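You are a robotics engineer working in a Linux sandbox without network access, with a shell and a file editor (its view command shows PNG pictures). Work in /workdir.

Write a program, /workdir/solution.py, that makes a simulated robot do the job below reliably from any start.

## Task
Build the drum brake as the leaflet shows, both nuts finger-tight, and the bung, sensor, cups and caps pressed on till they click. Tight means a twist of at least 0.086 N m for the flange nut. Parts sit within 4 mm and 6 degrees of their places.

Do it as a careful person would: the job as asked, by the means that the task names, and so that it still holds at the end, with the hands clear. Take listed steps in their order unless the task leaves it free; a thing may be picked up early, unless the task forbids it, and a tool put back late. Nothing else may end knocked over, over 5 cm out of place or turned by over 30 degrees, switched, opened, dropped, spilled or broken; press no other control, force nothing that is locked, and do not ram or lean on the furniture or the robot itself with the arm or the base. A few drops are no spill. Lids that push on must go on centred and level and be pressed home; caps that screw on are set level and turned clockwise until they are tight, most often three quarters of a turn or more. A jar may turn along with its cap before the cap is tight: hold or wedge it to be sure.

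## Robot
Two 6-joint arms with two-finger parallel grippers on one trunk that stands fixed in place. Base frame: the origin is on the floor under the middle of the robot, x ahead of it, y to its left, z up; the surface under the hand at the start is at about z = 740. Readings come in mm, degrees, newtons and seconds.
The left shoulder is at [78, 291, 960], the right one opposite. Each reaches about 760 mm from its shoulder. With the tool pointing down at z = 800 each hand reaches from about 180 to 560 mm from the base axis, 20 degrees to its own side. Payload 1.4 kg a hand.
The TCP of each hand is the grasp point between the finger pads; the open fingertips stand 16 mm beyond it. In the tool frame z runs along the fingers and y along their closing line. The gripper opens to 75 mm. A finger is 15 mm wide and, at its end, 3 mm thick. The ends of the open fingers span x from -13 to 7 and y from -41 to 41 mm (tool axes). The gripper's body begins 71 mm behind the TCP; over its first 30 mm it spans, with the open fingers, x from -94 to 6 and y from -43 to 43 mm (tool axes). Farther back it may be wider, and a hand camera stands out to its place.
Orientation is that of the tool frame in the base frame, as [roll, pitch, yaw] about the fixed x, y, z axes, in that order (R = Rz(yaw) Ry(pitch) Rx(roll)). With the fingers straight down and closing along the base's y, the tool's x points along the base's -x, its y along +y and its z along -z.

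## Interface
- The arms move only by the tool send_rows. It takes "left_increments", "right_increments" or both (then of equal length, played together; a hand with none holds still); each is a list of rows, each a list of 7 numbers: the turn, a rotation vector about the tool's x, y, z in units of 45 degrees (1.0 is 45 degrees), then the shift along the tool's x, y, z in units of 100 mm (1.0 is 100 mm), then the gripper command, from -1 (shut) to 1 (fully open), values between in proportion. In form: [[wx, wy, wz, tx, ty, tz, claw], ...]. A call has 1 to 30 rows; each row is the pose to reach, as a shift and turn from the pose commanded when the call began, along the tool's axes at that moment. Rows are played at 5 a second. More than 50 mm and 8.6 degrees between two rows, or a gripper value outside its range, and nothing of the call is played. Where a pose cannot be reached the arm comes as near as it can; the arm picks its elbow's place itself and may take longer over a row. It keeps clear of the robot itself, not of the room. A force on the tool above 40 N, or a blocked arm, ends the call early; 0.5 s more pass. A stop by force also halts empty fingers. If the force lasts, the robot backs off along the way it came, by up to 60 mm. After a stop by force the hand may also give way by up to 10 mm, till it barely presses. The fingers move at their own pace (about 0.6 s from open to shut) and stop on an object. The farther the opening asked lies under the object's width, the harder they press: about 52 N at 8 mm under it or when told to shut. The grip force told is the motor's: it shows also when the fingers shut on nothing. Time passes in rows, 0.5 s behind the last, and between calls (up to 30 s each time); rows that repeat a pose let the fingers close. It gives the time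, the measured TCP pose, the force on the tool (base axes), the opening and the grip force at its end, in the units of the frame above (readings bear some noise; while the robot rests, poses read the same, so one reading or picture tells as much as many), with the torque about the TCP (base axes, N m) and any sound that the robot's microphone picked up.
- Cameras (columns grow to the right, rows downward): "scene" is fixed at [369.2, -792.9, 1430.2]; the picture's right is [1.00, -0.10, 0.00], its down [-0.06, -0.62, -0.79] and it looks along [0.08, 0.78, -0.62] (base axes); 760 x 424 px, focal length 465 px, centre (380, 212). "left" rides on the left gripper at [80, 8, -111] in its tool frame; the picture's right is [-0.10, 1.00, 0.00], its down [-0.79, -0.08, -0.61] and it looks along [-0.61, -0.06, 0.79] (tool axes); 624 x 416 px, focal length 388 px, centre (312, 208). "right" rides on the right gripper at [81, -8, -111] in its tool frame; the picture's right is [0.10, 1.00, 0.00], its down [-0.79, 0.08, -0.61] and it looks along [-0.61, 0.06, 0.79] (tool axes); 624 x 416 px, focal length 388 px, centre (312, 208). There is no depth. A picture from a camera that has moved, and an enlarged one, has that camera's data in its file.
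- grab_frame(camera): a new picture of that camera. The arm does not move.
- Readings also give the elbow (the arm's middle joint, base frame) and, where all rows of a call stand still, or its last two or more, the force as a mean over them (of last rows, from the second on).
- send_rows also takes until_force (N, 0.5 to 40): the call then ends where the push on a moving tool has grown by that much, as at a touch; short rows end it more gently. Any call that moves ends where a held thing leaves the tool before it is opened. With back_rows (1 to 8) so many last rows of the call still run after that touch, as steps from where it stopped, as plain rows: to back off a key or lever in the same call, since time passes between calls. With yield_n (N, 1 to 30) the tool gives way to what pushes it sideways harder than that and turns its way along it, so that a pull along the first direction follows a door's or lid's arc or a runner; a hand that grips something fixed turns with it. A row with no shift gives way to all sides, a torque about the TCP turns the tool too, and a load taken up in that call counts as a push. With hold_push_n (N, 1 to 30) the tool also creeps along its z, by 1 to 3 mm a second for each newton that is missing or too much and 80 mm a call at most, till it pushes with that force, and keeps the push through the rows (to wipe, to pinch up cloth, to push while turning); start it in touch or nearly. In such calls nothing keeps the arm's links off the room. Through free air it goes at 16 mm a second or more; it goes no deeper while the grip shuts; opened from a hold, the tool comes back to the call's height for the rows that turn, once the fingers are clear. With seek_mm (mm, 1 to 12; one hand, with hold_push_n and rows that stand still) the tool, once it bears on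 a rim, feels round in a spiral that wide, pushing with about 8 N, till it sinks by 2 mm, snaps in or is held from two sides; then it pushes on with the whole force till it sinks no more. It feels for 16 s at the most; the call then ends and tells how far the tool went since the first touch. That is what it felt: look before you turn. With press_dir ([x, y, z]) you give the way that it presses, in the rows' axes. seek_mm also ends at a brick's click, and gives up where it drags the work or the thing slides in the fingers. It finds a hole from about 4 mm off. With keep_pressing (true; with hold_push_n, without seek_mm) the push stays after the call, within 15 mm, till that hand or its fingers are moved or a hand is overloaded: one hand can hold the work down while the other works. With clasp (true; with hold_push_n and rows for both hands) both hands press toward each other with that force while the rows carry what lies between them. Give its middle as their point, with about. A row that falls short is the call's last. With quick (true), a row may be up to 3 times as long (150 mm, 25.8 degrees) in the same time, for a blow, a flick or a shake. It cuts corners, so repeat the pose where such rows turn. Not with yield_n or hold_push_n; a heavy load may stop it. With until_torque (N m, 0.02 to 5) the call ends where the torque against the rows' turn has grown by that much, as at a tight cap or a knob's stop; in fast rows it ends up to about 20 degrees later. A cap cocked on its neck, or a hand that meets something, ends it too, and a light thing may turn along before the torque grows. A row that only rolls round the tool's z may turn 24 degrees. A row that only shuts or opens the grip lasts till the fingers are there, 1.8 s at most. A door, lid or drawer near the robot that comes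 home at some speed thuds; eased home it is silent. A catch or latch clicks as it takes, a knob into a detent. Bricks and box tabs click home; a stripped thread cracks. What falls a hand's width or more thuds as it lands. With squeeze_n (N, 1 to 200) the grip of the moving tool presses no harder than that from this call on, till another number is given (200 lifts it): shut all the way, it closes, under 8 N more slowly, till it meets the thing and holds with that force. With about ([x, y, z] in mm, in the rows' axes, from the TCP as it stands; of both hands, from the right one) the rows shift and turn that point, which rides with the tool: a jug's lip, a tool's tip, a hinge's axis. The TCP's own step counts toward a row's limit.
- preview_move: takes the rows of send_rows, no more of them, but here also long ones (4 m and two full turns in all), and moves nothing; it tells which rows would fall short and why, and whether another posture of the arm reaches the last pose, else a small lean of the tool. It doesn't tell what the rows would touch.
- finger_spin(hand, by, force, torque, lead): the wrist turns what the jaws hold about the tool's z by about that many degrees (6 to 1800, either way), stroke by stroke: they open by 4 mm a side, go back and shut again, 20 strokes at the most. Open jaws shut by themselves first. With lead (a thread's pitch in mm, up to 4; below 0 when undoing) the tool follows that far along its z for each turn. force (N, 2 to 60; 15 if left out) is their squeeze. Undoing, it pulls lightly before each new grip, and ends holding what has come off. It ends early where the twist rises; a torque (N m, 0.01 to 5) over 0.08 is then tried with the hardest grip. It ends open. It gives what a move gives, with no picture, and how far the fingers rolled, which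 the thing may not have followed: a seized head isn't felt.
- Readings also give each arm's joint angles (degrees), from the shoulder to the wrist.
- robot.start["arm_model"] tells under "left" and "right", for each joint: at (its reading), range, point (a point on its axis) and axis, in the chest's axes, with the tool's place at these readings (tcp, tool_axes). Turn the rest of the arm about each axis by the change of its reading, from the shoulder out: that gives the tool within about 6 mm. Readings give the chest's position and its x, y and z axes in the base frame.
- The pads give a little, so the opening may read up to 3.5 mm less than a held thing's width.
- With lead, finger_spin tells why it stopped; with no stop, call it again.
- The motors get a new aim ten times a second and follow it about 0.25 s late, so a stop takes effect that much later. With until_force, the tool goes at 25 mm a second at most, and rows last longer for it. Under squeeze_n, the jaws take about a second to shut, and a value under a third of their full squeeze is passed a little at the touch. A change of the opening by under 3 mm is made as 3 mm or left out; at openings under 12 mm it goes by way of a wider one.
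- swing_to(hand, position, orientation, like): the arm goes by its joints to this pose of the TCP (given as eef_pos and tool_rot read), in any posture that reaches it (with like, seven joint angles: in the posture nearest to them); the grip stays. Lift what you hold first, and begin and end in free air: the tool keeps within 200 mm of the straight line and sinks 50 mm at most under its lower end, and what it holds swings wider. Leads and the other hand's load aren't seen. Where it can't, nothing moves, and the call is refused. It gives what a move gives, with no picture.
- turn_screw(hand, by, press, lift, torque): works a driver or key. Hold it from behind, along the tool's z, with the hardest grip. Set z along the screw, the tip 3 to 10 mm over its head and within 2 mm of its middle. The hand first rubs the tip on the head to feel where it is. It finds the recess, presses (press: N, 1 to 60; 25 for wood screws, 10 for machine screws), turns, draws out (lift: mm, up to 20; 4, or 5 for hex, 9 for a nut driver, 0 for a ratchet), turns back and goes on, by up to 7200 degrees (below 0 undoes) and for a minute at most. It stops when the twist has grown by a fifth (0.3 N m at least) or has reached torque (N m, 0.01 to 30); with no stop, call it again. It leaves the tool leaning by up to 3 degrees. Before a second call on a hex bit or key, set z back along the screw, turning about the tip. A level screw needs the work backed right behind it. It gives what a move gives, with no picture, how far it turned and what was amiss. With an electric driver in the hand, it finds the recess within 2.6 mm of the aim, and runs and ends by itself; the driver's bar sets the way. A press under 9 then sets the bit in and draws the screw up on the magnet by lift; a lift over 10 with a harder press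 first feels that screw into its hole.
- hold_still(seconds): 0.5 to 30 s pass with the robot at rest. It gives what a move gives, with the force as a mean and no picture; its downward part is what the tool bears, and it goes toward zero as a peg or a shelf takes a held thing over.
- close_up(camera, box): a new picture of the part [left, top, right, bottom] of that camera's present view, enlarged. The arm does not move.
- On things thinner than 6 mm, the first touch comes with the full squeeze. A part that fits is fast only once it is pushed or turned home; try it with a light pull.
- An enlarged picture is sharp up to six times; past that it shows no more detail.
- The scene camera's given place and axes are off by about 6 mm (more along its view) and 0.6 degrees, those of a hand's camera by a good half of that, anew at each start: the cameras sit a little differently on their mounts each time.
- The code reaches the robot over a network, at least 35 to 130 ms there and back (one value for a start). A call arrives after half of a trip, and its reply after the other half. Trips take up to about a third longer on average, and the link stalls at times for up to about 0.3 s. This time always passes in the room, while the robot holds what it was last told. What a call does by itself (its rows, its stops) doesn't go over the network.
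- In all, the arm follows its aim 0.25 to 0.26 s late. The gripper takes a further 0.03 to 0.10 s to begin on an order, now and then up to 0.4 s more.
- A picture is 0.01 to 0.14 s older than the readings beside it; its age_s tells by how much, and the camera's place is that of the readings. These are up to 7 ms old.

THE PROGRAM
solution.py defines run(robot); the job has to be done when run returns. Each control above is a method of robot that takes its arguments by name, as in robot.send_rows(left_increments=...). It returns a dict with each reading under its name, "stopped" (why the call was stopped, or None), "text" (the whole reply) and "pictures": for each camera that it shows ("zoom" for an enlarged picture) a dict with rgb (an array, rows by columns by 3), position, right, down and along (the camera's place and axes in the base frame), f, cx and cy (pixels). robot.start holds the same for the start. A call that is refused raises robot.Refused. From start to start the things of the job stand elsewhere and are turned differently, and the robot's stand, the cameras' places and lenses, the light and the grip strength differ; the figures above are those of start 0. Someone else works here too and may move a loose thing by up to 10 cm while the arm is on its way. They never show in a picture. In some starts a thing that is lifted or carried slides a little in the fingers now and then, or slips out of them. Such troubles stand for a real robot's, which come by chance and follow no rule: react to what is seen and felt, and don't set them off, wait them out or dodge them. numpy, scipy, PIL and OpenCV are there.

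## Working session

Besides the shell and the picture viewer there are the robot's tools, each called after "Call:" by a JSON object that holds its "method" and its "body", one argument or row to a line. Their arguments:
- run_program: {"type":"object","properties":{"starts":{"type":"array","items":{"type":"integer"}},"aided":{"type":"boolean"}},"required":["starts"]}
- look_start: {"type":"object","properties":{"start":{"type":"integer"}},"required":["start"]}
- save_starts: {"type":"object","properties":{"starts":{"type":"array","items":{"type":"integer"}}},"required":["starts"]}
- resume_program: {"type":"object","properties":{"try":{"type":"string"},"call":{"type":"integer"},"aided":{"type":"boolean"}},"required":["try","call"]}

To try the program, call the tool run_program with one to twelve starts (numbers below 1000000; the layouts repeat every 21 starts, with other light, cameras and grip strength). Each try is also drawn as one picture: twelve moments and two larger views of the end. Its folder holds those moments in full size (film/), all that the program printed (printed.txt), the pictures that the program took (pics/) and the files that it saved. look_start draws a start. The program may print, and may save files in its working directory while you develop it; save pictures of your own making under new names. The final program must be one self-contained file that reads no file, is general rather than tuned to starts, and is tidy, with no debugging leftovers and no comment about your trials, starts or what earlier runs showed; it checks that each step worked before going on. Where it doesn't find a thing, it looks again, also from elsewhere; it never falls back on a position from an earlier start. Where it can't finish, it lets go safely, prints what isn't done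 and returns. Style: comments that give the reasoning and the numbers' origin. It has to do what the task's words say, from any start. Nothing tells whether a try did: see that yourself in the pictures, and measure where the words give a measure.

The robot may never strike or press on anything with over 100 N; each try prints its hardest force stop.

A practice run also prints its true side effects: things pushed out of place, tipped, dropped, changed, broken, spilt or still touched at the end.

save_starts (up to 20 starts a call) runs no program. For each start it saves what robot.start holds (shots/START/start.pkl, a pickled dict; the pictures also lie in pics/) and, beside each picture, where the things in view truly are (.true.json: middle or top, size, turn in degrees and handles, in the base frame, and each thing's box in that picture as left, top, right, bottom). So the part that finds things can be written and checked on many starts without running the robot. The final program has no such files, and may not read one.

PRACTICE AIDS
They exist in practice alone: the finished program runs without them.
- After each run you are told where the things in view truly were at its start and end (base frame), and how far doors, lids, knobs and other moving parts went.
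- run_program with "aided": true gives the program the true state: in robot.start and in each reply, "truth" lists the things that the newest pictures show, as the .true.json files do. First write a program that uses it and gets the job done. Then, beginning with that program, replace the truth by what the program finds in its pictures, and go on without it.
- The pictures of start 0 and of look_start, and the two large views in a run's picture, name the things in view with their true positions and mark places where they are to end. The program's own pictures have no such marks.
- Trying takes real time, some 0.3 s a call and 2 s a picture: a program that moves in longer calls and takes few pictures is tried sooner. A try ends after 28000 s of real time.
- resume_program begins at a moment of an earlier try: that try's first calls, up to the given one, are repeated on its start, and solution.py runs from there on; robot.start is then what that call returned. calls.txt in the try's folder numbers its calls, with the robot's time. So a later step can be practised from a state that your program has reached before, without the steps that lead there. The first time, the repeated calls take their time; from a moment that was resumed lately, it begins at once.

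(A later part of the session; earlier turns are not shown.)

```bash
cd /workdir/dev; cat src/50_scene* src/55_find*
```

```text
# ---------------------------------------------------------------- the things on the table

NEAR_EDGE = 270.0   # the table begins a little beyond this x
LEAFLET = 145.0     # the leaflet's foot is at least this far behind the plate's middle
FOUND = 0.4         # a poorer fit tells nothing; most true ones have a quality of 0.6 to 0.8
SEEN = 0.5          # the least quality that proves a thing to be there
# What may have happened, each as the quality under which it is tried, and the sigmas of a thing's shift and turn.
SLID = ((0.75, (2, 2, 2, 4, 4, 4)), (0.58, (5, 5, 5, 12, 12, 12)))   # in the fingers, or as it was let go
NUDGED = ((0.7, (8, 8, 0.3, 0.2, 0.2, 10)),)                         # over the table
WRIST_PLAY = spread(0.1, 0.2, 0.3, 1.3, 0.7, 0.3)   # by joint: a hand that hangs in balance tips through 2 degrees of play


class Thing:
    """One thing. Its pose is in the base frame, or in the tool's frame while a hand holds it."""

    def __init__(self, belief, kind):
        self.belief, self.kind, self.pose = belief, kind, np.eye(4)
        self.holder = self.seat = None
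        self.fast = False   # it has clicked, or is tight
        self.rows = belief.join(self, np.eye(6))

    def spread(self, *sigmas):
        """The covariance of its error, for sigmas along and about the axes that its pose is given in."""
        rot = block_diag(self.pose[:3, :3], self.pose[:3, :3])
        return rot.T @ spread(*sigmas) @ rot

    def restart(self, pose, *sigmas):
        """Forgets what was known."""
        self.pose = pose
        self.belief.tie(self.rows, np.zeros((6, len(self.belief.cov))), self.spread(*sigmas))

    def correct(self, change):
        self.pose = self.pose @ from_twist(change)

    @property
    def place(self):
        return self.holder.tool @ self.pose if self.holder else self.pose

    @property
    def middle(self):
        return apply(self.place, self.kind.middle)

    @property
    def corners(self):
        return apply(self.place, self.kind.shape.corners)

    def slope(self):
        """How its place changes with the filter's errors."""
        own = self.belief.widen(self.rows, np.eye(6))
        return own + carry(inv(self.pose)) @ self.holder.slope() if self.holder else own

    def doubt(self, *sigmas):
        """Allows for its having moved."""
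        self.belief.cov[self.rows, self.rows] += self.spread(*sigmas)


@dataclass
class Wish:
    """A way in which a part may lie."""
    kind: Kind
    rest: np.ndarray
    ground: str
    rough: bool = False   # it may lean on something, or lie a little higher


@dataclass
class Sighting:
    kind: Kind
    place: np.ndarray
    score: float
    view: int             # tells the pictures apart
    rough: bool = False

    @property
    def middle(self):
        return apply(self.place, self.kind.middle)


def wishes(kind, fallen):
    """The ways in which a kind of part is laid out, or may come to rest after a fall: anywhere, also on its own pin."""
    levels = dict(table=TABLE, tray=RAILS, dark=FLOOR, web=FLOOR + 18)
    laid = [Wish(kind, kind.rest(levels[ground], y=tip), ground) for ground in ["tray" if kind.in_tray else "table"]
            for tip in ((0, 90) if kind is SENSOR else (0,))]
    if not fallen:
        return laid
    tips = [(0, angle) for angle in (0, *kind.rolls)]
    if kind.size > 20:
        tips += [(12, 0), (-12, 0), (0, 12), (0, -12)]
    return (laid + [Wish(kind, kind.rest(height, *tip), ground, True) for ground, height in levels.items() for tip in tips
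                    if kind.in_tray or ground != "tray"]
            + [Wish(kind, shift(z=FLOOR + kind.seats[0][2] + lift), "web", True) for lift in (0, kind.travel / 2, kind.travel)])


class Scene:
    """Finds the things and keeps track of them."""

    def __init__(self, robot):
        self.belief, self.things, self.plate, self.views = Belief(), [], None, 0
        self.arms = [Arm(robot, side, self.belief) for side in AXES]
        self.arm = self.arms[1]   # the one at work
        self.failures = []        # poses of the tool that didn't work out

    def add(self, kind, pose, *sigmas):
        self.things.append(Thing(self.belief, kind))
        self.things[-1].restart(pose, *sigmas)
        return self.things[-1]

    def around(self, arm, middle, size, *but):
        """All that may hide, or lie behind, something at this place, in the camera's frame."""
        back, shape = inv(arm.camera), arm.hand()
        aim = apply(back, middle)
        for thing in self.things:
            other = apply(back, thing.middle)
            reach = size / norm(aim) + thing.kind.size / norm(other)
            if thing not in but and norm(unit(other) - unit(aim)) < 1.2 * reach:
                shape += thing.kind.shape.plain().at(back @ thing.place)
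        return shape

    def measure(self, arm, picture, thing, maybe=()):
        """Fits a thing to a picture and, if it is there, learns from that. Tells the fit's quality.

        Maybe it has moved: that is believed only if it makes for a better fit. Where the fixed plate seems to have
        moved, the arm's wrist has."""
        pose, size = inv(arm.camera) @ thing.place, norm(thing.kind.shape.corners - thing.kind.middle).mean()
        slope = thing.slope() - carry(inv(thing.place) @ arm.tool) @ arm.slope()
        # The model and the picture's blur put an outline off by a little, which tells most on the distance.
        ray = pose[:3, 3] @ pose[:3, :3]
        blurred = 0.06 + 0.2 * norm(ray) / picture.focal
        noise = spread(*[0.08] * 3, *[0.1 + np.degrees(blurred / size)] * 3)
        noise[:3, :3] += np.outer(ray, ray) * (blurred / size) ** 2
        before = slope @ self.belief.cov @ slope.T + noise
        others = self.around(arm, thing.middle, 1.3 * size, thing)
        fit = fit_shape(picture, thing.kind.shape, pose, before, others)
        rows, doubts = thing.rows, [(under, thing.spread(*sigmas)) for under, sigmas in maybe]
        if thing is self.plate:
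            rows, doubts = slice(arm.rows.start + 6, arm.rows.start + 12), [(0.6, WRIST_PLAY)]
        for under, doubt in doubts:
            if fit and fit.quality < under:
                wider = before + slope[:, rows] @ doubt @ slope[:, rows].T
                moved = fit_shape(picture, thing.kind.shape, pose, wider, others)
                if moved and moved.quality > max(fit.quality + 0.07, SEEN) and moved.length > 0.7 * fit.length:
                    self.belief.cov[rows, rows] += doubt
                    fit, before = moved, wider
        if fit and fit.quality > FOUND:
            self.belief.learn(slope, to_twist(inv(pose) @ fit.pose), before, np.linalg.inv(np.linalg.inv(before) + fit.information))
        return fit.quality if fit else 0.0

    def look(self, arm, things, points=None, maybe=()):
        """Measures things in one picture, which is enlarged round the points, if there are any. Tells how well the last
        thing fits, which is the one that may have moved."""
        picture = arm.picture() if points is None else arm.picture_of(points)
        for thing in things[:-1]:
            self.measure(arm, picture, thing)
        return self.measure(arm, picture, things[-1], maybe)

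    def viewpoint(self, arm, point, distance, tilt=-15, sideways=0, roll=0, beyond=0.3):
        """A pose from which the camera sees a point just beyond the fingertips, as steeply as the arm can."""
        ahead = apply(arm.mount, distance * unit(np.array([0, -beyond, 1])))
        x, y, _ = point - AXES[arm.side]
        for tilt in range(tilt, 56, 5):
            goal = (shift(*point) @ turn(z=np.degrees(np.arctan2(y, x))) @ turn(y=-tilt) @ turn(x=sideways)
                    @ turn(z=roll) @ turn(y=180) @ shift(*-ahead))
            if arm.strain(goal) < 3:
                return goal
        return None

    def park(self, arm):
        """Draws an arm back to its own side, clear of the other one and of the table."""
        x, y, _ = AXES[arm.side]
        arm.travel(shift(x + 230, 1.25 * y, TABLE + 190) @ turn(z=0.06 * y) @ turn(y=180))

    def use(self, arm):
        """Only one arm works at a time."""
        if arm is not self.arm:
            self.park(self.arm)
        self.arm = arm

    def on_plate(self, point):
        return norm((point - self.plate.pose[:3, 3])[:2]) < 113 and point[2] > FLOOR

    def find_plate(self, arm, picture):
        """Looks for the round plate, then for its turn. It stands level at a known height."""
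        hidden = picture.covered(arm.hand())
        wanted = (hidden == 0) & (self.on_table(arm, picture)[..., 0] > NEAR_EDGE)
        for place in propose(picture, arm.camera, DISH, shift(z=FLOOR), "table", wanted, hidden, 1):
            fits = [fit_shape(picture, PLATE.shape, inv(arm.camera) @ shift(*place[:3, 3]) @ turn(z=yaw),
                              spread(4, 4, 8, 2.5, 2.5, 8), arm.hand()) for yaw in range(0, 360, 20)]
            fit = max(filter(None, fits), key=lambda fit: fit.quality, default=None)
            if fit and fit.quality > 0.45:
                place = arm.camera @ fit.pose
                self.plate = self.add(PLATE, shift(*place[:2, 3], FLOOR) @ turn(z=heading(place)), 20, 20, 0.3, 0.05, 0.05, 4)

    def on_table(self, arm, picture):
        """Where each pixel's ray meets the table; nowhere, if it is too flat."""
        rays = unit(picture.rays(np.dstack(np.meshgrid(*map(np.arange, picture.size))))) @ arm.camera[:3, :3].T
        return np.where(rays[..., 2:] < -0.45, arm.camera[:3, 3] + rays * (TABLE - arm.camera[2, 3]) / rays[..., 2:], -np.inf)

    def search(self, arm, picture, kinds, fallen, near=None):
        """Sightings of these kinds in a picture, or only near a point."""
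        camera, sightings = arm.camera, []
        hidden = cv2.dilate(picture.covered(arm.hand()), np.ones((5, 5), np.uint8))
        points, plate = self.on_table(arm, picture), picture.covered(PLATE.shape.at(inv(camera) @ self.plate.pose)) > 0
        table = (points[..., 0] > NEAR_EDGE) & ~plate
        # The leaflet stands behind the plate and shows all parts, but none in strong colours at its true size.
        behind = (points[..., 0] > self.plate.pose[0, 3] + LEAFLET) & (np.abs(points[..., 1] - self.plate.pose[1, 3]) < 330)
        if near is not None:
            pixels = np.dstack(np.meshgrid(*map(np.arange, picture.size)))
            close = norm(pixels - picture.project(apply(inv(camera), near))) < (kinds[0].size + 5) * picture.focal / norm(near - camera[:3, 3])
            plate, table = plate & close, table & close
        for wish in [wish for kind in kinds for wish in wishes(kind, fallen)]:
            kind, ground = wish.kind, wish.ground
            wanted = plate if ground in ("dark", "web") else table & ~behind if kind.paint in ("metal", "grey", "brown") else table
            cov = spread(2, 2, 2, 8, 8, 8) if wish.rough else spread(1, 1, 1.5, 0.7, 0.7, 1.5)
            most = len(kind.seats) + (len(kind.spots) == 1) + (kind.paint == "metal")
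            for place in [place for spot in kind.spots for place in
                          propose(picture, camera, kind, wish.rest, ground, wanted & (hidden == 0), hidden, most, spot)]:
                others = self.around(arm, apply(place, kind.middle), kind.size, *[one for one in self.things if one.kind.seats])
                fit = fit_shape(picture, kind.shape, inv(camera) @ place, cov, others, ground)
                if fit:
                    found = camera @ fit.pose
                    flat = levelled(found, kind.rest(TABLE) if wish.rough else wish.rest)
                    rough = wish.rough and norm(apply(found - flat, kind.shape.corners)).max() > 4
                    sightings.append(Sighting(kind, found if rough else flat, judge(picture, wish, fit.pose, others, hidden),
                                              self.views, rough))
        self.views += 1
        return sightings


def judge(picture, wish, pose, others, hidden):
    """The score of a sighting. A scrap of an outline tells little, and bare metal has next to nothing but its outline."""
    edges = Edges(picture, wish.kind.shape, pose, others, 200, wish.ground)
    pixels = picture.project(apply(pose, wish.kind.shape.cloud[::3]))
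    share = (picture.holds(pixels) & (sample(hidden, pixels[None])[0] == 0)).mean()
    if len(edges) < 12 or wish.kind.paint == "metal" and share * edges.alignment() < 0.4:
        return 0.0
    return edges.agreement(picture, pose[None], 1.0, 200)[0] * min(share / 0.6, 1) - 0.05 * wish.rough


def levelled(pose, rest):
    """The pose that is nearest to this one among those that rest like the other."""
    return shift(*pose[:2, 3]) @ turn(z=heading(pose @ inv(rest))) @ shift(*-rest[:2, 3]) @ rest


# ---------------------------------------------------------------- searching

SURE = 0.68   # no false sighting scores this high
LIKELY = 0.6  # a sighting that scores less gets a picture of its own
# Points on the table to look at, as x and the distance from the middle line. The pictures overlap by a part's size.
NEAR_VIEWS = ((380, 40), (320, 250), (335, 400), (430, 250), (515, 250), (600, 250))
FAR_VIEWS = ((470, 430), (600, 430), (690, 250), (330, 100), (340, 500), (690, 430), (650, 0))
COUNTS = {kind: len(kind.seats) or 1 for kind in STEPS + [TRAY]}


def missing(found):
    """The kinds of which there are more than these things or sightings."""
    return [kind for kind, count in COUNTS.items() if sum(one.kind is kind for one in found) < count]


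def choose(sightings, things=()):
    """The best sightings that get in the way neither of each other nor of known things, as far as their kinds are missing."""
    def worth(one):
        """A true thing shows at the same place from elsewhere, too."""
        again = [other.score for other in sightings
                 if other.kind is one.kind and other.view != one.view and norm(other.middle - one.middle) < 12]
        return one.score + 0.15 * max(again, default=0)

    def rivals(one, other):
        """Parts are laid out apart, but one that has fallen may lie on another."""
        alike, apart = one.kind.paint == other.kind.paint, norm(other.middle - one.middle)
        if TRAY in (one.kind, other.kind) or not alike and (one.rough or one.kind.in_tray != other.kind.in_tray):
            return False
        return apart < (50 if alike and min(one.kind.size, other.kind.size) > 60 else 12 if other.view == one.view else 20)

    def in_turn(ranked):
        chosen = [Sighting(thing.kind, thing.pose, 1, -1) for thing in things if thing.kind in COUNTS]
        for one in ranked:
            if one.kind in missing(chosen) and not any(rivals(one, other) for other in chosen):
                chosen.append(one)
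        return [one for one in chosen if one.view >= 0]

    ranked = sorted((one for one in sightings if one.score > 0.35), key=worth, reverse=True)
    best = in_turn(ranked)
    # Each shoe is nearly the other one turned round, so they are also tried the other way round.
    swapped = [in_turn([other for other in ranked if other.kind is not one.kind or not rivals(one, other)])
               for one in best if one.kind in (LEADING, TRAILING)]
    return max([best] + swapped, key=lambda chosen: sum(map(worth, chosen)))


class Finder:
    """Takes the hand cameras round to find things."""

    def __init__(self, scene):
        self.scene = scene
        self.mirages = []   # the kinds and places of things that weren't there on a closer look
        self.clues = {}     # by kind, where one went missing and whether it may have fallen

    def views(self, points):
        middle = self.scene.plate.pose[1, 3] / 2
        return [(arm, np.array([x, middle + np.copysign(y, AXES[arm.side][1]), TABLE]))
                for arm in self.scene.arms[::-1] for x, y in points]

    def nearest(self, point):
        """The arm for a look at a point; rather the one that is at work."""
        return min(self.scene.arms, key=lambda arm: norm((point - AXES[arm.side])[:2]) - 60 * (arm is self.scene.arm))

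    def face(self, arm, *view):
        """Brings an arm's camera to a viewpoint, if it can."""
        goal = self.scene.viewpoint(arm, *view)
        if goal is None:
            return False
        self.scene.use(arm)
        return arm.travel(goal)

    def find_plate(self):
        """Finds the plate, which stands ahead of the robot. Seen from three sides, it also tells each arm's errors."""
        scene, ahead = self.scene, [(520, 20), (460, 200), (460, -160), (620, 20), (420, 20)]
        for x, y in ahead:
            arm = scene.arms[y < 0]
            if not scene.plate and self.face(arm, np.array([x, y, FLOOR]), 330, 0, 0, 0, 0.17):
                picture = arm.picture()
                scene.find_plate(arm, picture)
        if not scene.plate:
            raise Mishap("the backing plate is nowhere to be seen")
        scene.measure(scene.arm, picture, scene.plate)
        views = [(arm, distance, tilt, side * sideways, side * roll) for arm, side in zip(scene.arms, (1, -1))
                 for distance, tilt, sideways, roll in ((330, 0, 0, 0), (270, -10, 0, 50), (270, 15, 15, -40))]
        for arm, *view in views[1:]:
            if self.face(arm, scene.plate.pose[:3, 3], *view, 0.17):
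                scene.look(arm, [scene.plate])

    def sight(self, arm, point, kinds, fallen=False):
        """Sightings of these kinds round a point. What is small and faint is looked for in enlarged pictures."""
        scene = self.scene
        if not kinds or not self.face(arm, point, 290):
            return []
        picture = arm.picture()
        scene.measure(arm, picture, scene.plate)
        found = scene.search(arm, picture, [kind for kind in kinds if kind not in (NUT, CUP)], fallen)
        faint = [kind for kind in kinds if kind in (NUT, GREEN, CUP)]
        for box in ([0, 0, 330, 220], [294, 0, 624, 220]) if faint else ():
            found += scene.search(arm, arm.picture(box), faint, fallen)
        for one in found:
            one.score -= 0.2 * sum(kind is one.kind and norm(middle - one.middle) < 15 for kind, middle in self.mirages)
        if fallen:   # only a closer look tells which way up it lies
            found = [close for one in choose(found, scene.things) for close in
                     scene.search(arm, arm.picture_of(apply(one.place, one.kind.shape.corners)), [one.kind], True, one.middle)]
        return found

    def take(self, one):
        return self.scene.add(one.kind, one.place, *((4, 4, 4, 8, 8, 8) if one.rough else (4, 4, 0.3, 0.2, 0.2, 3)))

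    def survey(self):
        """Looks the table over till all is surely found, and takes the likeliest sightings for true."""
        sightings, seen_again = [], []

        def unsure():
            return missing([one for one in choose(sightings) if one.score > SURE])

        for view in self.views(NEAR_VIEWS):
            sightings += self.sight(*view, unsure())
        for one in sorted(choose(sightings), key=lambda one: -one.middle[1]):
            if one.score < LIKELY and all(norm(one.middle - point) > 60 for point in seen_again):
                seen_again.append(one.middle)
                sightings += self.sight(self.nearest(one.middle), one.middle, unsure())
        for one in choose(sightings):
            self.take(one)

    def confirm(self, thing, maybe):
        """Measures a thing from two sides, and gives it up unless it fits."""
        arm = self.nearest(thing.middle)
        qualities = [self.scene.look(arm, [self.scene.plate, thing], thing.corners, maybe)
                     for sideways in (-15, 15) if self.face(arm, thing.middle, 250, 10, sideways)]
        if qualities and np.mean(qualities) > SEEN:
            return True
        self.mirages.append((thing.kind, thing.middle))
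        self.scene.things.remove(thing)
        return False

    def lose(self, thing, fallen):
        """Gives up where a thing was believed to be. If it lay in the tray, it may have gone with the tray."""
        self.clues[thing.kind] = thing.middle, fallen
        with_tray = thing.kind.in_tray and not fallen
        self.scene.things = [one for one in self.scene.things if one is not thing and not
                             (with_tray and not one.seat and (one.kind.in_tray or one.kind is TRAY))]

    def look_for(self, kind):
        """Searches round the point where a part went missing, then all over the table. Tells whether it found one."""
        scene = self.scene
        point, fell = self.clues.pop(kind, (np.array([400, 0, TABLE]), False))
        arm, point = self.nearest(point), np.r_[point[:2], TABLE]
        near = [(arm, point + step * unit((point - AXES[arm.side]) * (1, 1, 0))) for step in (-20, -85, 45)]
        far = sorted(self.views(NEAR_VIEWS + FAR_VIEWS), key=lambda view: (view[0] is not arm, norm(view[1] - point)))
        for views, fallen in product((near, far), sorted({fell, True})):
            for view in views:
                found = choose(self.sight(*view, [kind] if fallen else missing(scene.things), fallen), scene.things)
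                if kind in [one.kind for one in found if self.confirm(self.take(one), SLID if one.rough else NUDGED)]:
                    return True
        return False
```

```bash
cd /workdir/dev; cat src/60_plan*
```

```text
# ---------------------------------------------------------------- choosing a grasp

# The fingertips touch things 2 mm sooner than their pictures suggest.
FEELER = FINGER_RINGS + (FINGER_RINGS[..., 2:] > 0) * 2.0 * UP
FINGER_SIDE = np.r_[FEELER[:, 0], FEELER[::-1, 3]] * (1, 0, 1)
# The gripper's body and the camera on its bracket, as the scene camera shows them, with a little to spare.
HAND_BOXES = [np.array([(x, y, z) for x in xs for y in (-half, half) for z in zs], float)
              for xs, half, zs in (((-98, 12), 69, (-94, -53)), ((-48, 102), 24, (-144, -106)), ((-85, 0), 45, (-240, -90)))]
SIGHT = unit(np.array([-80.0, 0, 127]))   # from the camera to the fingertips
DETOUR = 1.5                              # the cost of putting a thing down on its way
TOW = 40.0                                # how far a thing is drawn at a time


@lru_cache(maxsize=None)
def hand_pieces(shut, opened):
    """Convex hulls round the half of the hand at y > 0, while it opens from one width to another."""
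    fingers = [np.concatenate([FEELER[some].reshape(-1, 3) + (0, width / 2, 0) for width in (shut, opened)])
               for some in (slice(3, 6), slice(2, 4), slice(0, 3))]
    return [(points, np.unique(ConvexHull(points).equations.round(6), axis=0)) for points in fingers + HAND_BOXES]


def clearance(tool, points, shut, opened):
    """The gap between the hand and the table or the points. Heights are known best, so 2 mm less of it will do there."""
    points = apply(inv(tool), points - 2 * UP)
    points[:, 1] = np.abs(points[:, 1])
    gap = 6.0
    for corners, planes in hand_pieces(shut, opened):
        near = points[((points > corners.min(0) - gap) & (points < corners.max(0) + gap)).all(1)]
        lowest = apply(tool, np.r_[corners, corners * (1, -1, 1)])[:, 2].min()
        gap = min(gap, lowest - TABLE + 2, (near @ planes[:, :3].T + planes[:, 3]).max(1).min(initial=gap))
    return gap


@dataclass
class Grasp:
    grip: Grip
    tool: np.ndarray   # in the part's frame
    cost: float

    @property
    def opening(self):
        return min(max(self.grip.width + 8, 14), 75)   # under 12 mm, the fingers would go by way of a wider opening


@lru_cache(maxsize=None)
def grasps_of(kind, tipped, towed):
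    """Each grip from both sides, with the tool tilted about the closing line: so the arm reaches much farther. A part
    that is tipped over may also be taken from its side or its underside."""
    grasps = []
    for grip in kind.tows if towed else kind.grips:
        ways = [(swing, 0) for swing in grip.swings]
        if tipped:
            ways = [(swing, 0) for swing in range(-180, 180, 15)] if len(ways) > 1 else [(0, tip) for tip in (0, 90, 180, 270)]
        for tilt in (*range(-44, 61, 4), 50, 54):   # at about 54, the camera meets the table
            tilted = turn(y=180 - tilt)
            a = apply(tilted, FINGER_SIDE)
            b, height = np.roll(a, -1, 0), a[:, 2].min() + grip.sink
            cut = (a[:, 2] > height) != (b[:, 2] > height)
            ends = a[cut, 0] + (height - a[cut, 2]) / (b - a)[cut, 2] * (b - a)[cut, 0]
            middle = np.clip(ends.mean(), a[a[:, 2].argmin(), 0] - 5, a[a[:, 2].argmin(), 0] + 5)
            # A tilted finger may also stop short of the part's middle, to stay clear of what is behind it. For a tow it
            # reaches past the middle: if the part then slips away, it is towards the robot.
            shorts = (-3,) if towed else (0, 4) if tilt > 30 else (0,)
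            for side, (swing, tip), short in product((0, 180) if kind.symmetry == 1 else (0,), ways, shorts):
                point = grip.point + (kind.middle[2] - grip.point[2]) * (1 - np.cos(np.radians(tip))) * UP
                tool = shift(*point) @ turn(z=grip.yaw + side) @ turn(swing, tip) @ shift(-middle - short, 0, -height) @ tilted
                grasps.append(Grasp(grip, tool, grip.cost + (tilt / 35) ** 2 + min(abs(swing) / 20, 1.5) ** 2 + short / 2))
    return grasps


@dataclass
class Plan:
    cost: float
    arm: Arm
    grasp: Grasp
    start: np.ndarray
    goal: np.ndarray
    first: np.ndarray   # the turns of the part's frame that the grasp goes with, where it lies and where it is to go
    last: np.ndarray
    way_in: np.ndarray  # level steps that take the hand, and then the part, round the plate's rim
    way_out: np.ndarray
    openings: tuple = ()   # of the fingers, at both ends
    towed: bool = False


class Site:
    """One end of a part's way, with what is near it. A fine one needs a steep view and an arm that follows well."""

    def __init__(self, scene, thing, place, fine):
        self.place, self.kind, self.fine, self.failures = place, thing.kind, fine, scene.failures
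        middle = apply(place, thing.kind.middle)
        points = np.concatenate([apply(other.place, other.kind.shape.cloud) for other in scene.things if other is not thing])
        self.points = points[norm(points[:, :2] - middle[:2]) < 150 + thing.kind.size]
        self.own = apply(place, thing.kind.shape.cloud)
        self.ways_in = self.ways_out = [np.zeros(3)]
        if self.own[:, 2].min() < RAILS - 3:
            self.ways_in = np.outer((0, 8, 16, 28, 45), unit((middle - scene.plate.pose[:3, 3]) * (1, 1, 0)))
            self.ways_out = [way for way in self.ways_in if norm((self.own + way - scene.plate.pose[:3, 3])[:, :2]).min() > 116]

    def options(self, arm, grasp):
        """The turns under which the arm can take this grasp here, the easiest first: (strain, turn)."""
        found = []
        for turned in self.kind.turns():
            tool = self.place @ turned @ grasp.tool
            # A round part that lies on its side is taken with the closing line about level.
            if self.kind.symmetry or abs(self.place[2, 2]) > 0.9 or abs(tool[2, 1]) < 0.14:
                flat = max(np.degrees(np.arccos(-tool[2, :3] @ SIGHT)) - 45, 0) / 10
                failed = sum(norm(to_twist(inv(failure) @ tool) / (80, 80, 80, 20, 20, 20)) < 1 for failure in self.failures)
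                strain = arm.strain(tool) + flat ** 2 if self.fine else arm.strain(tool, 9) / 2
                found.append((strain + 2 * failed, turned))
        return sorted((one for one in found if one[0] < np.inf), key=lambda one: one[0])

    def best(self, options, grasp, bound):
        """The cheapest of these options that leaves room for the hand: (cost, turn, way in, way out)."""
        def price(gap):
            return max(4.5 - gap, 0) ** 2 / 4 if gap > 1.5 else np.inf

        def easiest(tool, ways, shut, opened, past_it):
            best, there = (np.inf, None), clearance(tool, self.points, shut, opened)
            for way in ways:
                if norm(way) / 40 + price(there) >= best[0]:
                    break
                steps = [shift(*way * share + lift * UP) @ tool for share, lift in ((0.5, 0), (1, 1), (1, 10), (1, 22), (1, 36))]
                gap = min(there, *(clearance(step, self.points, shut, opened) for step in steps))
                if past_it and way.any():
                    gap = min(gap, *(clearance(step, self.own, opened, opened + 0.1) for step in steps))
                best = min(best, (norm(way) / 40 + price(gap), way), key=lambda one: one[0])
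            return best

        best, width, opening = (bound, None, None, None), grasp.grip.width, grasp.opening
        for strain, turned in options:
            tool = self.place @ turned @ grasp.tool
            if (strain < best[0] and strain + 2 * price(clearance(tool, self.points, width + 2, opening)) < best[0]
                    and clearance(tool, self.own, opening, opening + 0.1) > 1.5):
                cost_in, way_in = easiest(tool, self.ways_in, width + 2, opening, True)
                cost_out, way_out = (easiest(tool, self.ways_out, width, width + 2, False) if len(self.ways_in) > 1
                                     else (cost_in, way_in))
                if strain + cost_in + cost_out < best[0]:
                    best = strain + cost_in + cost_out, turned, way_in, way_out
        return best

    def opening(self, grasp, turned, way):
        """The widest opening that there is room for: the soft arm strays by up to 6 mm on its way down and up."""
        tool, openings = self.place @ turned @ grasp.tool, [min(grasp.opening + more, 75) for more in (12, 8, 4, 0)]
        steps = [tool] + [shift(*way + lift * UP) @ tool for lift in (1, 10, 22, 36)]
        gaps = [min(clearance(step, self.points, grasp.grip.width + 2, opening) for step in steps) for opening in openings]
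        return next(opening for opening, gap in zip(openings, gaps) if gap > min(gaps[-1], 5) - 0.3)


def plan_move(scene, thing, first, last, fine, bound=np.inf, towed=False):
    """The best plan to take a thing from one place to another with one grasp; None if there is none under the bound."""
    sites, tries = [Site(scene, thing, first, False), Site(scene, thing, last, fine)], []
    for arm in scene.arms:
        for grasp in grasps_of(thing.kind, lean(first) > 20, towed):
            puts = grasp.cost < bound and sites[1].options(arm, grasp)
            picks = puts and grasp.cost + puts[0][0] < bound and sites[0].options(arm, grasp)
            if picks:
                tries.append((grasp.cost + picks[0][0] + puts[0][0], arm, grasp, picks, puts))
    best = None
    for least, arm, grasp, picks, puts in sorted(tries, key=lambda one: one[0]):
        if least >= bound:
            break
        put = sites[1].best(puts, grasp, bound - grasp.cost - picks[0][0])
        pick = put if put[1] is None else sites[0].best(picks, grasp, bound - grasp.cost - put[0])
        if pick[1] is not None:
            bound = grasp.cost + pick[0] + put[0]
            best = Plan(bound, arm, grasp, first, last, pick[1], put[1], pick[2], pick[3])
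    if best:
        best.openings = sites[0].opening(best.grasp, best.first, best.way_in), sites[1].opening(best.grasp, best.last, 0)
    return best


def free_places(scene, thing, tip=0):
    """Poses for a thing on the table in front of the plate, where both arms get at it: the roomiest for each heading."""
    kind = thing.kind
    others = KDTree(np.concatenate([apply(other.place, other.kind.shape.cloud[::5])[:, :2]
                                    for other in scene.things if other is not thing]))
    for yaw in range(0, 360, 45) if tip else (0, 45, -45, 90, -90) if kind.size > 20 else (0,):
        places = []
        for x, y in product(range(320, 441, 20), range(-160, 221, 20)):
            place = shift(x, y) @ turn(z=yaw) @ shift(*-apply(turn(y=tip), kind.middle)[:2]) @ kind.rest(TABLE, y=tip)
            own = apply(place, kind.shape.corners)[:, :2]
            room = others.query(np.r_[own, [(x, y)]])[0].min()
            if room > 15 and own[:, 0].min() > NEAR_EDGE + 30:
                places.append((min(room, 45) - abs(y) / 10 - abs(x - 370) / 10, place))
        if places:
            yield max(places, key=lambda one: one[0])[1]


def plan_step(scene, thing, seat):
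    """The plan for a thing's next move: to its seat, or to a place from which it gets there much better."""
    # How far the cylinder has rolled on the plate hardly shows, but the table sets it straight.
    best = None if thing.kind is CYLINDER and scene.on_plate(thing.middle) else plan_move(scene, thing, thing.pose, seat, True)
    bound = best.cost if best else np.inf
    # The cover is too flat, and the strut too uneven, to be taken well from the bare table.
    for place in free_places(scene, thing) if bound > DETOUR + 1 and not (best and thing.kind in (COVER, STRUT)) else ():
        second = plan_move(scene, thing, place, seat, True, bound - DETOUR)
        first = second and plan_move(scene, thing, thing.pose, place, False, 4 * (bound - DETOUR - second.cost))
        if first:
            best, bound = first, DETOUR + second.cost + first.cost / 4
            best.cost = bound
    return best


def plan_retreat(scene, thing, plan):
    """The plan to put a held thing down again: where it came from, unless that was on the plate."""
    ways = [(place, turned) for place in (free_places(scene, thing) if scene.on_plate(apply(plan.start, thing.kind.middle)) else ())
            for _, turned in Site(scene, thing, place, False).options(plan.arm, plan.grasp)]
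    goal, last = ways[0] if ways else (shift(*plan.way_out) @ plan.start, plan.first)
    return replace(plan, goal=goal, last=last, openings=(plan.grasp.opening,) * 2)


def plan_way_out(scene, thing):
    """A move for a thing that can't be brought nearer to its seat as it is: a tow into reach, a turn onto its side, from
    where it can be stood up, or else a move of a neighbour out of the hand's way. Tells the plan and what it moves."""
    def cheapest(thing, first, places, towed=False):
        return min(filter(None, (plan_move(scene, thing, first, place, False, towed=towed) for place in places)),
                   key=lambda plan: plan.cost, default=None)

    inward = min(((axis - thing.middle) * (1, 1, 0) for axis in AXES.values()), key=norm)
    plan = norm(inward) > 620 and cheapest(thing, thing.pose, [shift(*TOW * unit(inward)) @ thing.pose], True)
    if plan:
        return replace(plan, way_out=TOW * unit(inward), towed=True), thing
    if lean(thing.pose) > 20:
        routes = [(cheapest(thing, thing.pose, [place]), cheapest(thing, place, free_places(scene, thing)))
                  for place in free_places(scene, thing, 90)]
        routes = [route for route in routes if all(route)]
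        if routes:
            return min(routes, key=lambda route: route[0].cost + route[1].cost)[0], thing
    for other in sorted(scene.things, key=lambda other: norm(other.middle - thing.middle) - other.kind.size):
        near = norm(other.middle - thing.middle) < other.kind.size + thing.kind.size + 60
        plan = near and other is not thing and other.kind.seats and not other.seat and cheapest(other, other.pose, free_places(scene, other))
        if plan:
            return plan, other
    return None, thing
```

```bash
cd /workdir/dev; python3 lg.py 041 29 10 10 | head -120; cat lg.py; cat q3.py
```

```text
===== 10 hold-down spring
plan hold-down spring [620.1 -260.1 739.2] -0 0 right cost 3.7 lean 24 w17 in 0 out 0 (array([23.9, -1.8, -4.0]), array([10.7, 21.5, 62.4])) (36.6, 32.6)
 OFF [-0.6 2.4 37.5 -0.1 0.7 -0.3]
 OFF [3.3 1.2 27.5 -2.4 -2.6 0.3]
575 wriggle r by [-2.4 -2.4 -10.0] miss [-0.6 0.4 0.9] 0.2 f[3.2 0.3 4.9] w15.5
 OFF [-0.2 0.3 19.0 -0.0 -0.1 -0.3]
577 glide r by [0.2 -0.4 -15.0] miss [-2.4 1.1 12.1] 1.3 f[-3.4 -1.7 0.7] w15.5 STOP row 4 changed by as much as was asked {'until_force': 12}
578 wriggle r by [2.7 -1.6 -9.0] miss [-1.7 1.7 8.9] 0.9 f[-4.5 -3.0 11.9] w15.5
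 OFF [-0.7 1.0 19.0 1.8 0.6 0.3]
582 wriggle r by [-1.7 0.1 -9.0] miss [-0.2 -0.7 0.4] 0.2 f[3.3 -0.5 6.1] w15.5
 OFF [1.3 0.4 18.4 1.5 -0.3 -0.3]
585 wriggle r by [-1.1 -0.8 -9.0] miss [-0.9 2.2 6.0] 0.8 f[-4.6 -3.6 8.7] w15.5
 OFF [0.9 1.6 19.0 2.1 -0.5 -0.3]
 OFF [0.0 0.9 31.1 1.3 -0.5 -0.2]
592 wriggle r by [-0.1 -1.0 -13.1] miss [-1.1 0.8 0.5] 0.6 f[-2.7 -0.7 1.5] w15.5
 OFF [-1.4 0.8 18.4 1.4 -0.0 0.1]
594 glide r by [1.4 -0.8 -14.4] miss [-3.4 2.1 13.5] 1.4 f[-4.6 -1.8 -0.1] w15.5 STOP row 4 changed by as much as was asked {'until_force': 12}
595 wriggle r by [3.7 -2.7 -9.0] miss [-2.3 1.9 6.9] 1.1 f[-0.7 -0.6 11.7] w15.5
 OFF [-1.8 1.9 18.6 3.5 1.2 -0.4]
598 wriggle r by [-1.0 -1.0 -9.0] miss [-0.2 0.9 -3.2] 0.4 f[3.3 2.5 0.2] w15.5
 OFF [-0.7 3.6 7.8 3.6 0.5 0.4]
600 wriggle r by [0.7 -3.6 -7.8] miss [-1.2 3.1 1.6] 0.6 f[1.1 2.3 0.9] w15.5
 OFF [-1.0 4.8 2.7 4.3 0.5 -0.4]
 OFF [-2.0 -1.1 26.9 -0.6 0.5 0.1]
606 wriggle r by [2.0 1.1 -8.9] miss [0.1 0.1 0.7] 0.1 f[-2.1 -1.7 0.1] w15.5
 OFF [-0.3 0.7 18.8 -0.6 0.6 0.1]
608 glide r by [0.3 -0.8 -14.8] miss [-2.7 3.3 13.7] 1.2 f[-3.9 -1.9 -0.4] w15.5 STOP row 4 changed by as much as was asked {'until_force': 12}
609 wriggle r by [2.9 -3.8 -9.0] miss [-0.4 2.6 -0.9] 0.5 f[-2.7 0.6 0.2] w15.5
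 OFF [-0.8 3.3 7.8 1.0 1.2 0.3]
611 wriggle r by [0.8 -3.3 -7.8] miss [-0.6 3.0 0.2] 0.8 f[-4.1 1.2 0.1] w15.5
 OFF [-1.1 3.9 0.6 1.8 1.3 -0.4]
613 wriggle r by [1.1 -3.9 -0.6] miss [-1.1 3.2 2.0] 0.6 f[1.2 2.6 0.3] w15.5
 OFF [-1.2 4.1 2.3 2.4 1.5 -0.1]
 OFF [0.1 -1.8 29.8 0.3 0.8 0.1]
619 wriggle r by [-0.1 1.8 -11.8] miss [2.1 0.6 0.6] 0.5 f[3.5 1.9 3.5] w15.5
 OFF [1.4 1.3 18.2 0.6 0.5 0.1]
621 glide r by [-1.5 -1.4 -14.2] miss [-0.8 4.6 13.0] 2.0 f[-1.5 0.0 1.7] w15.5 STOP row 5 changed by as much as was asked {'until_force': 12}
622 wriggle r by [1.0 -5.6 -9.0] miss [-0.6 4.7 6.4] 1.2 f[1.9 -0.2 9.9] w15.5
 OFF [1.7 4.2 18.5 3.8 0.4 0.4]
625 wriggle r by [-2.3 -2.1 -9.0] miss [0.3 1.6 3.5] 0.9 f[-2.7 -2.0 8.1] w15.5
 OFF [2.7 1.7 18.4 4.1 -0.3 0.4]
628 wriggle r by [-1.9 0.0 -9.0] miss [1.0 -0.7 5.8] 0.3 f[-2.6 -2.2 11.4] w15.5
 OFF [2.6 -0.7 18.2 3.7 -0.6 0.2]
 OFF [-3.1 -2.4 23.3 -0.2 0.2 0.2]
635 wriggle r by [3.0 2.4 -5.3] miss [1.5 0.9 3.0] 0.7 f[-2.4 -1.3 -0.1] w15.5
 OFF [1.3 0.8 20.0 -0.0 -0.3 0.3]
637 glide r by [-1.3 -0.8 -16.0] miss [0.1 2.8 14.5] 0.9 f[-4.9 -1.5 -0.4] w15.5 STOP row 4 changed by as much as was asked {'until_force': 12}
638 wriggle r by [-0.1 -3.2 -9.0] miss [-0.5 1.9 5.8] 0.7 f[-4.4 -1.2 7.4] w15.5
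 OFF [1.1 2.5 17.9 1.6 -0.5 0.1]
642 wriggle r by [-2.1 -1.4 -9.0] miss [0.1 1.2 4.9] 0.8 f[-3.3 -2.0 6.0] w15.5
 OFF [1.6 1.2 17.8 1.7 -1.3 0.2]
645 wriggle r by [-1.6 -0.7 -9.0] miss [0.4 1.2 5.9] 0.6 f[-3.6 -1.9 9.5] w15.5
 OFF [1.7 1.1 17.9 2.2 -1.6 0.1]
 OFF [-4.0 -2.0 22.8 0.5 -0.1 0.3]
653 wriggle r by [4.0 1.9 -4.8] miss [1.9 0.7 3.4] 0.6 f[-2.2 -0.7 -0.3] w15.5
 OFF [1.3 1.7 21.0 0.7 -0.6 -0.5]
 OFF [-2.0 -0.4 26.4 0.5 -0.0 0.5]
658 wriggle r by [1.4 -0.4 -8.4] miss [1.7 -1.0 1.9] 0.7 f[-3.0 -1.0 -0.3] w15.5
 OFF [1.5 -2.0 19.2 0.6 -0.7 -0.3]
660 glide r by [-1.6 2.0 -15.2] miss [1.2 -1.5 13.1] 0.3 f[-4.6 -1.5 0.3] w15.5 STOP row 3 changed by as much as was asked {'until_force': 12}
661 wriggle r by [-1.2 1.5 -9.0] miss [0.9 -1.5 6.8] 0.3 f[-3.8 -3.0 11.6] w15.5
 OFF [1.8 0.1 18.5 1.2 -0.9 0.3]
664 wriggle r by [-1.6 -0.5 -9.0] miss [0.5 0.4 5.5] 0.2 f[1.1 -1.0 11.2] w15.5
 OFF [1.5 -0.5 18.5 1.1 -1.1 0.2]
667 wriggle r by [-0.7 0.3 -9.0] miss [-0.8 0.4 4.8] 0.5 f[-4.2 -3.3 10.0] w15.5
 OFF [0.4 1.3 18.2 1.5 -1.0 0.3]
PRINT 671 hold-down spring: it doesn't go onto its seat
 OFF [83.6 -217.8 -27.3 -0.2 -0.2 0.4]
676 glide r by [0.3 -0.4 -17.2] miss [1.8 -0.6 7.9] 0.4 f[-2.6 0.3 1.2] w15.5 STOP row 5 changed by as much as was asked {'until_force': 6}
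plan hold-down spring [617.3 -260.1 739.1] 3 0 right cost 5.7 lean 24 w17 in 0 out 0 (array([24.0, -0.7, -1.5]), array([10.7, 21.5, 62.4])) (36.6, 32.6)
 OFF [-0.6 -1.7 34.9 -0.6 1.3 0.1]
 OFF [1.5 -1.6 30.4 0.2 -0.7 -0.4]
694 wriggle r by [-1.5 1.6 -12.4] miss [-1.3 -1.4 1.4] 0.5 f[-2.5 -1.7 2.9] w15.5
 OFF [-1.2 -1.5 20.9 -0.3 -0.3 -0.3]
696 glide r by [1.2 1.5 -16.9] miss [-2.1 -1.0 17.1] 0.4 f[-4.1 -2.7 0.3] w15.5 STOP row 3 changed by as much as was asked {'until_force': 12}
697 wriggle r by [2.2 1.0 -9.0] miss [-0.1 0.8 -4.1] 0.4 f[4.3 1.2 -0.4] w15.5
 OFF [0.2 -1.3 7.0 3.7 0.7 -0.5]
699 wriggle r by [-0.2 1.3 -7.0] miss [0.1 0.3 2.8] 0.3 f[-1.9 -1.3 -0.3] w15.5
 OFF [-0.4 -1.1 2.0 3.4 0.7 0.4]
 OFF [-0.3 -1.3 2.0 3.3 0.6 -0.1]
 OFF [-0.4 -2.4 -0.8 3.4 1.1 0.2]
===== True [array([-0.4, -2.4, -0.8, 3.4, 1.1, 1.2])]
"""lg.py RUN START [from_step [to_step]] [-v]: condensed log"""
import sys,glob,re
v='-v' in sys.argv; a=[x for x in sys.argv[1:] if x!='-v']
d=glob.glob('/workdir/runs/%03d_start%s'%(int(a[0]),a[1]))[0]
lo=int(a[2]) if len(a)>2 else -1; hi=int(a[3]) if len(a)>3 else (lo if len(a)>2 else 99); step=-1
for l in open(d+'/log.txt'):
    m=re.match(r'===== (\d+) ',l)
    if m: step=int(m[1])
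    if not lo<=step<=hi: continue
    l=re.sub(r' +',' ',l.rstrip()).replace('[ ','[')
    l=re.sub(r'STOP stopped in (row \d+) \(\w+ hand\): (the force on the tool|the) ',r'STOP \1 ',l); l=re.sub(r'; the commanded pose.*?(?= \{|$)','',l)
    if v or re.search(r'=====|plan|PRINT|FOUND|CONFIRM|LOOKED|PUSH|DROP|TEXT|STOP|Error|OFF|wriggle',l): print(l[:260 if 'TEXT' in l else 170])
import glob,re,sys,numpy as np
np.set_printoptions(suppress=True,precision=1,linewidth=220,floatmode='fixed')
D={}
for r in sys.argv[1:]:
  for f in sorted(glob.glob('/workdir/runs/%03d_start*/log.txt'%int(r))):
    for l in open(f):
        m=re.match(r'===== (\d+) (.*)',l)
        if m: step=(int(m[1]),m[2])
        m=re.match(r'===== True \[array\((.*)\)\]',l)
        if m: D.setdefault(step,[]).append(eval(m[1]))
for s in sorted(D):
    a=np.array(D[s]); print(s[0],s[1][:10].ljust(10),len(a),'z',np.percentile(a[:,2],[0,25,50,75,100]),'x',np.percentile(a[:,0],[0,50,100]),'y',np.percentile(a[:,1],[0,50,100]))
print(np.array(D[(3,'wheel cylinder')])[:,:5].T)
```

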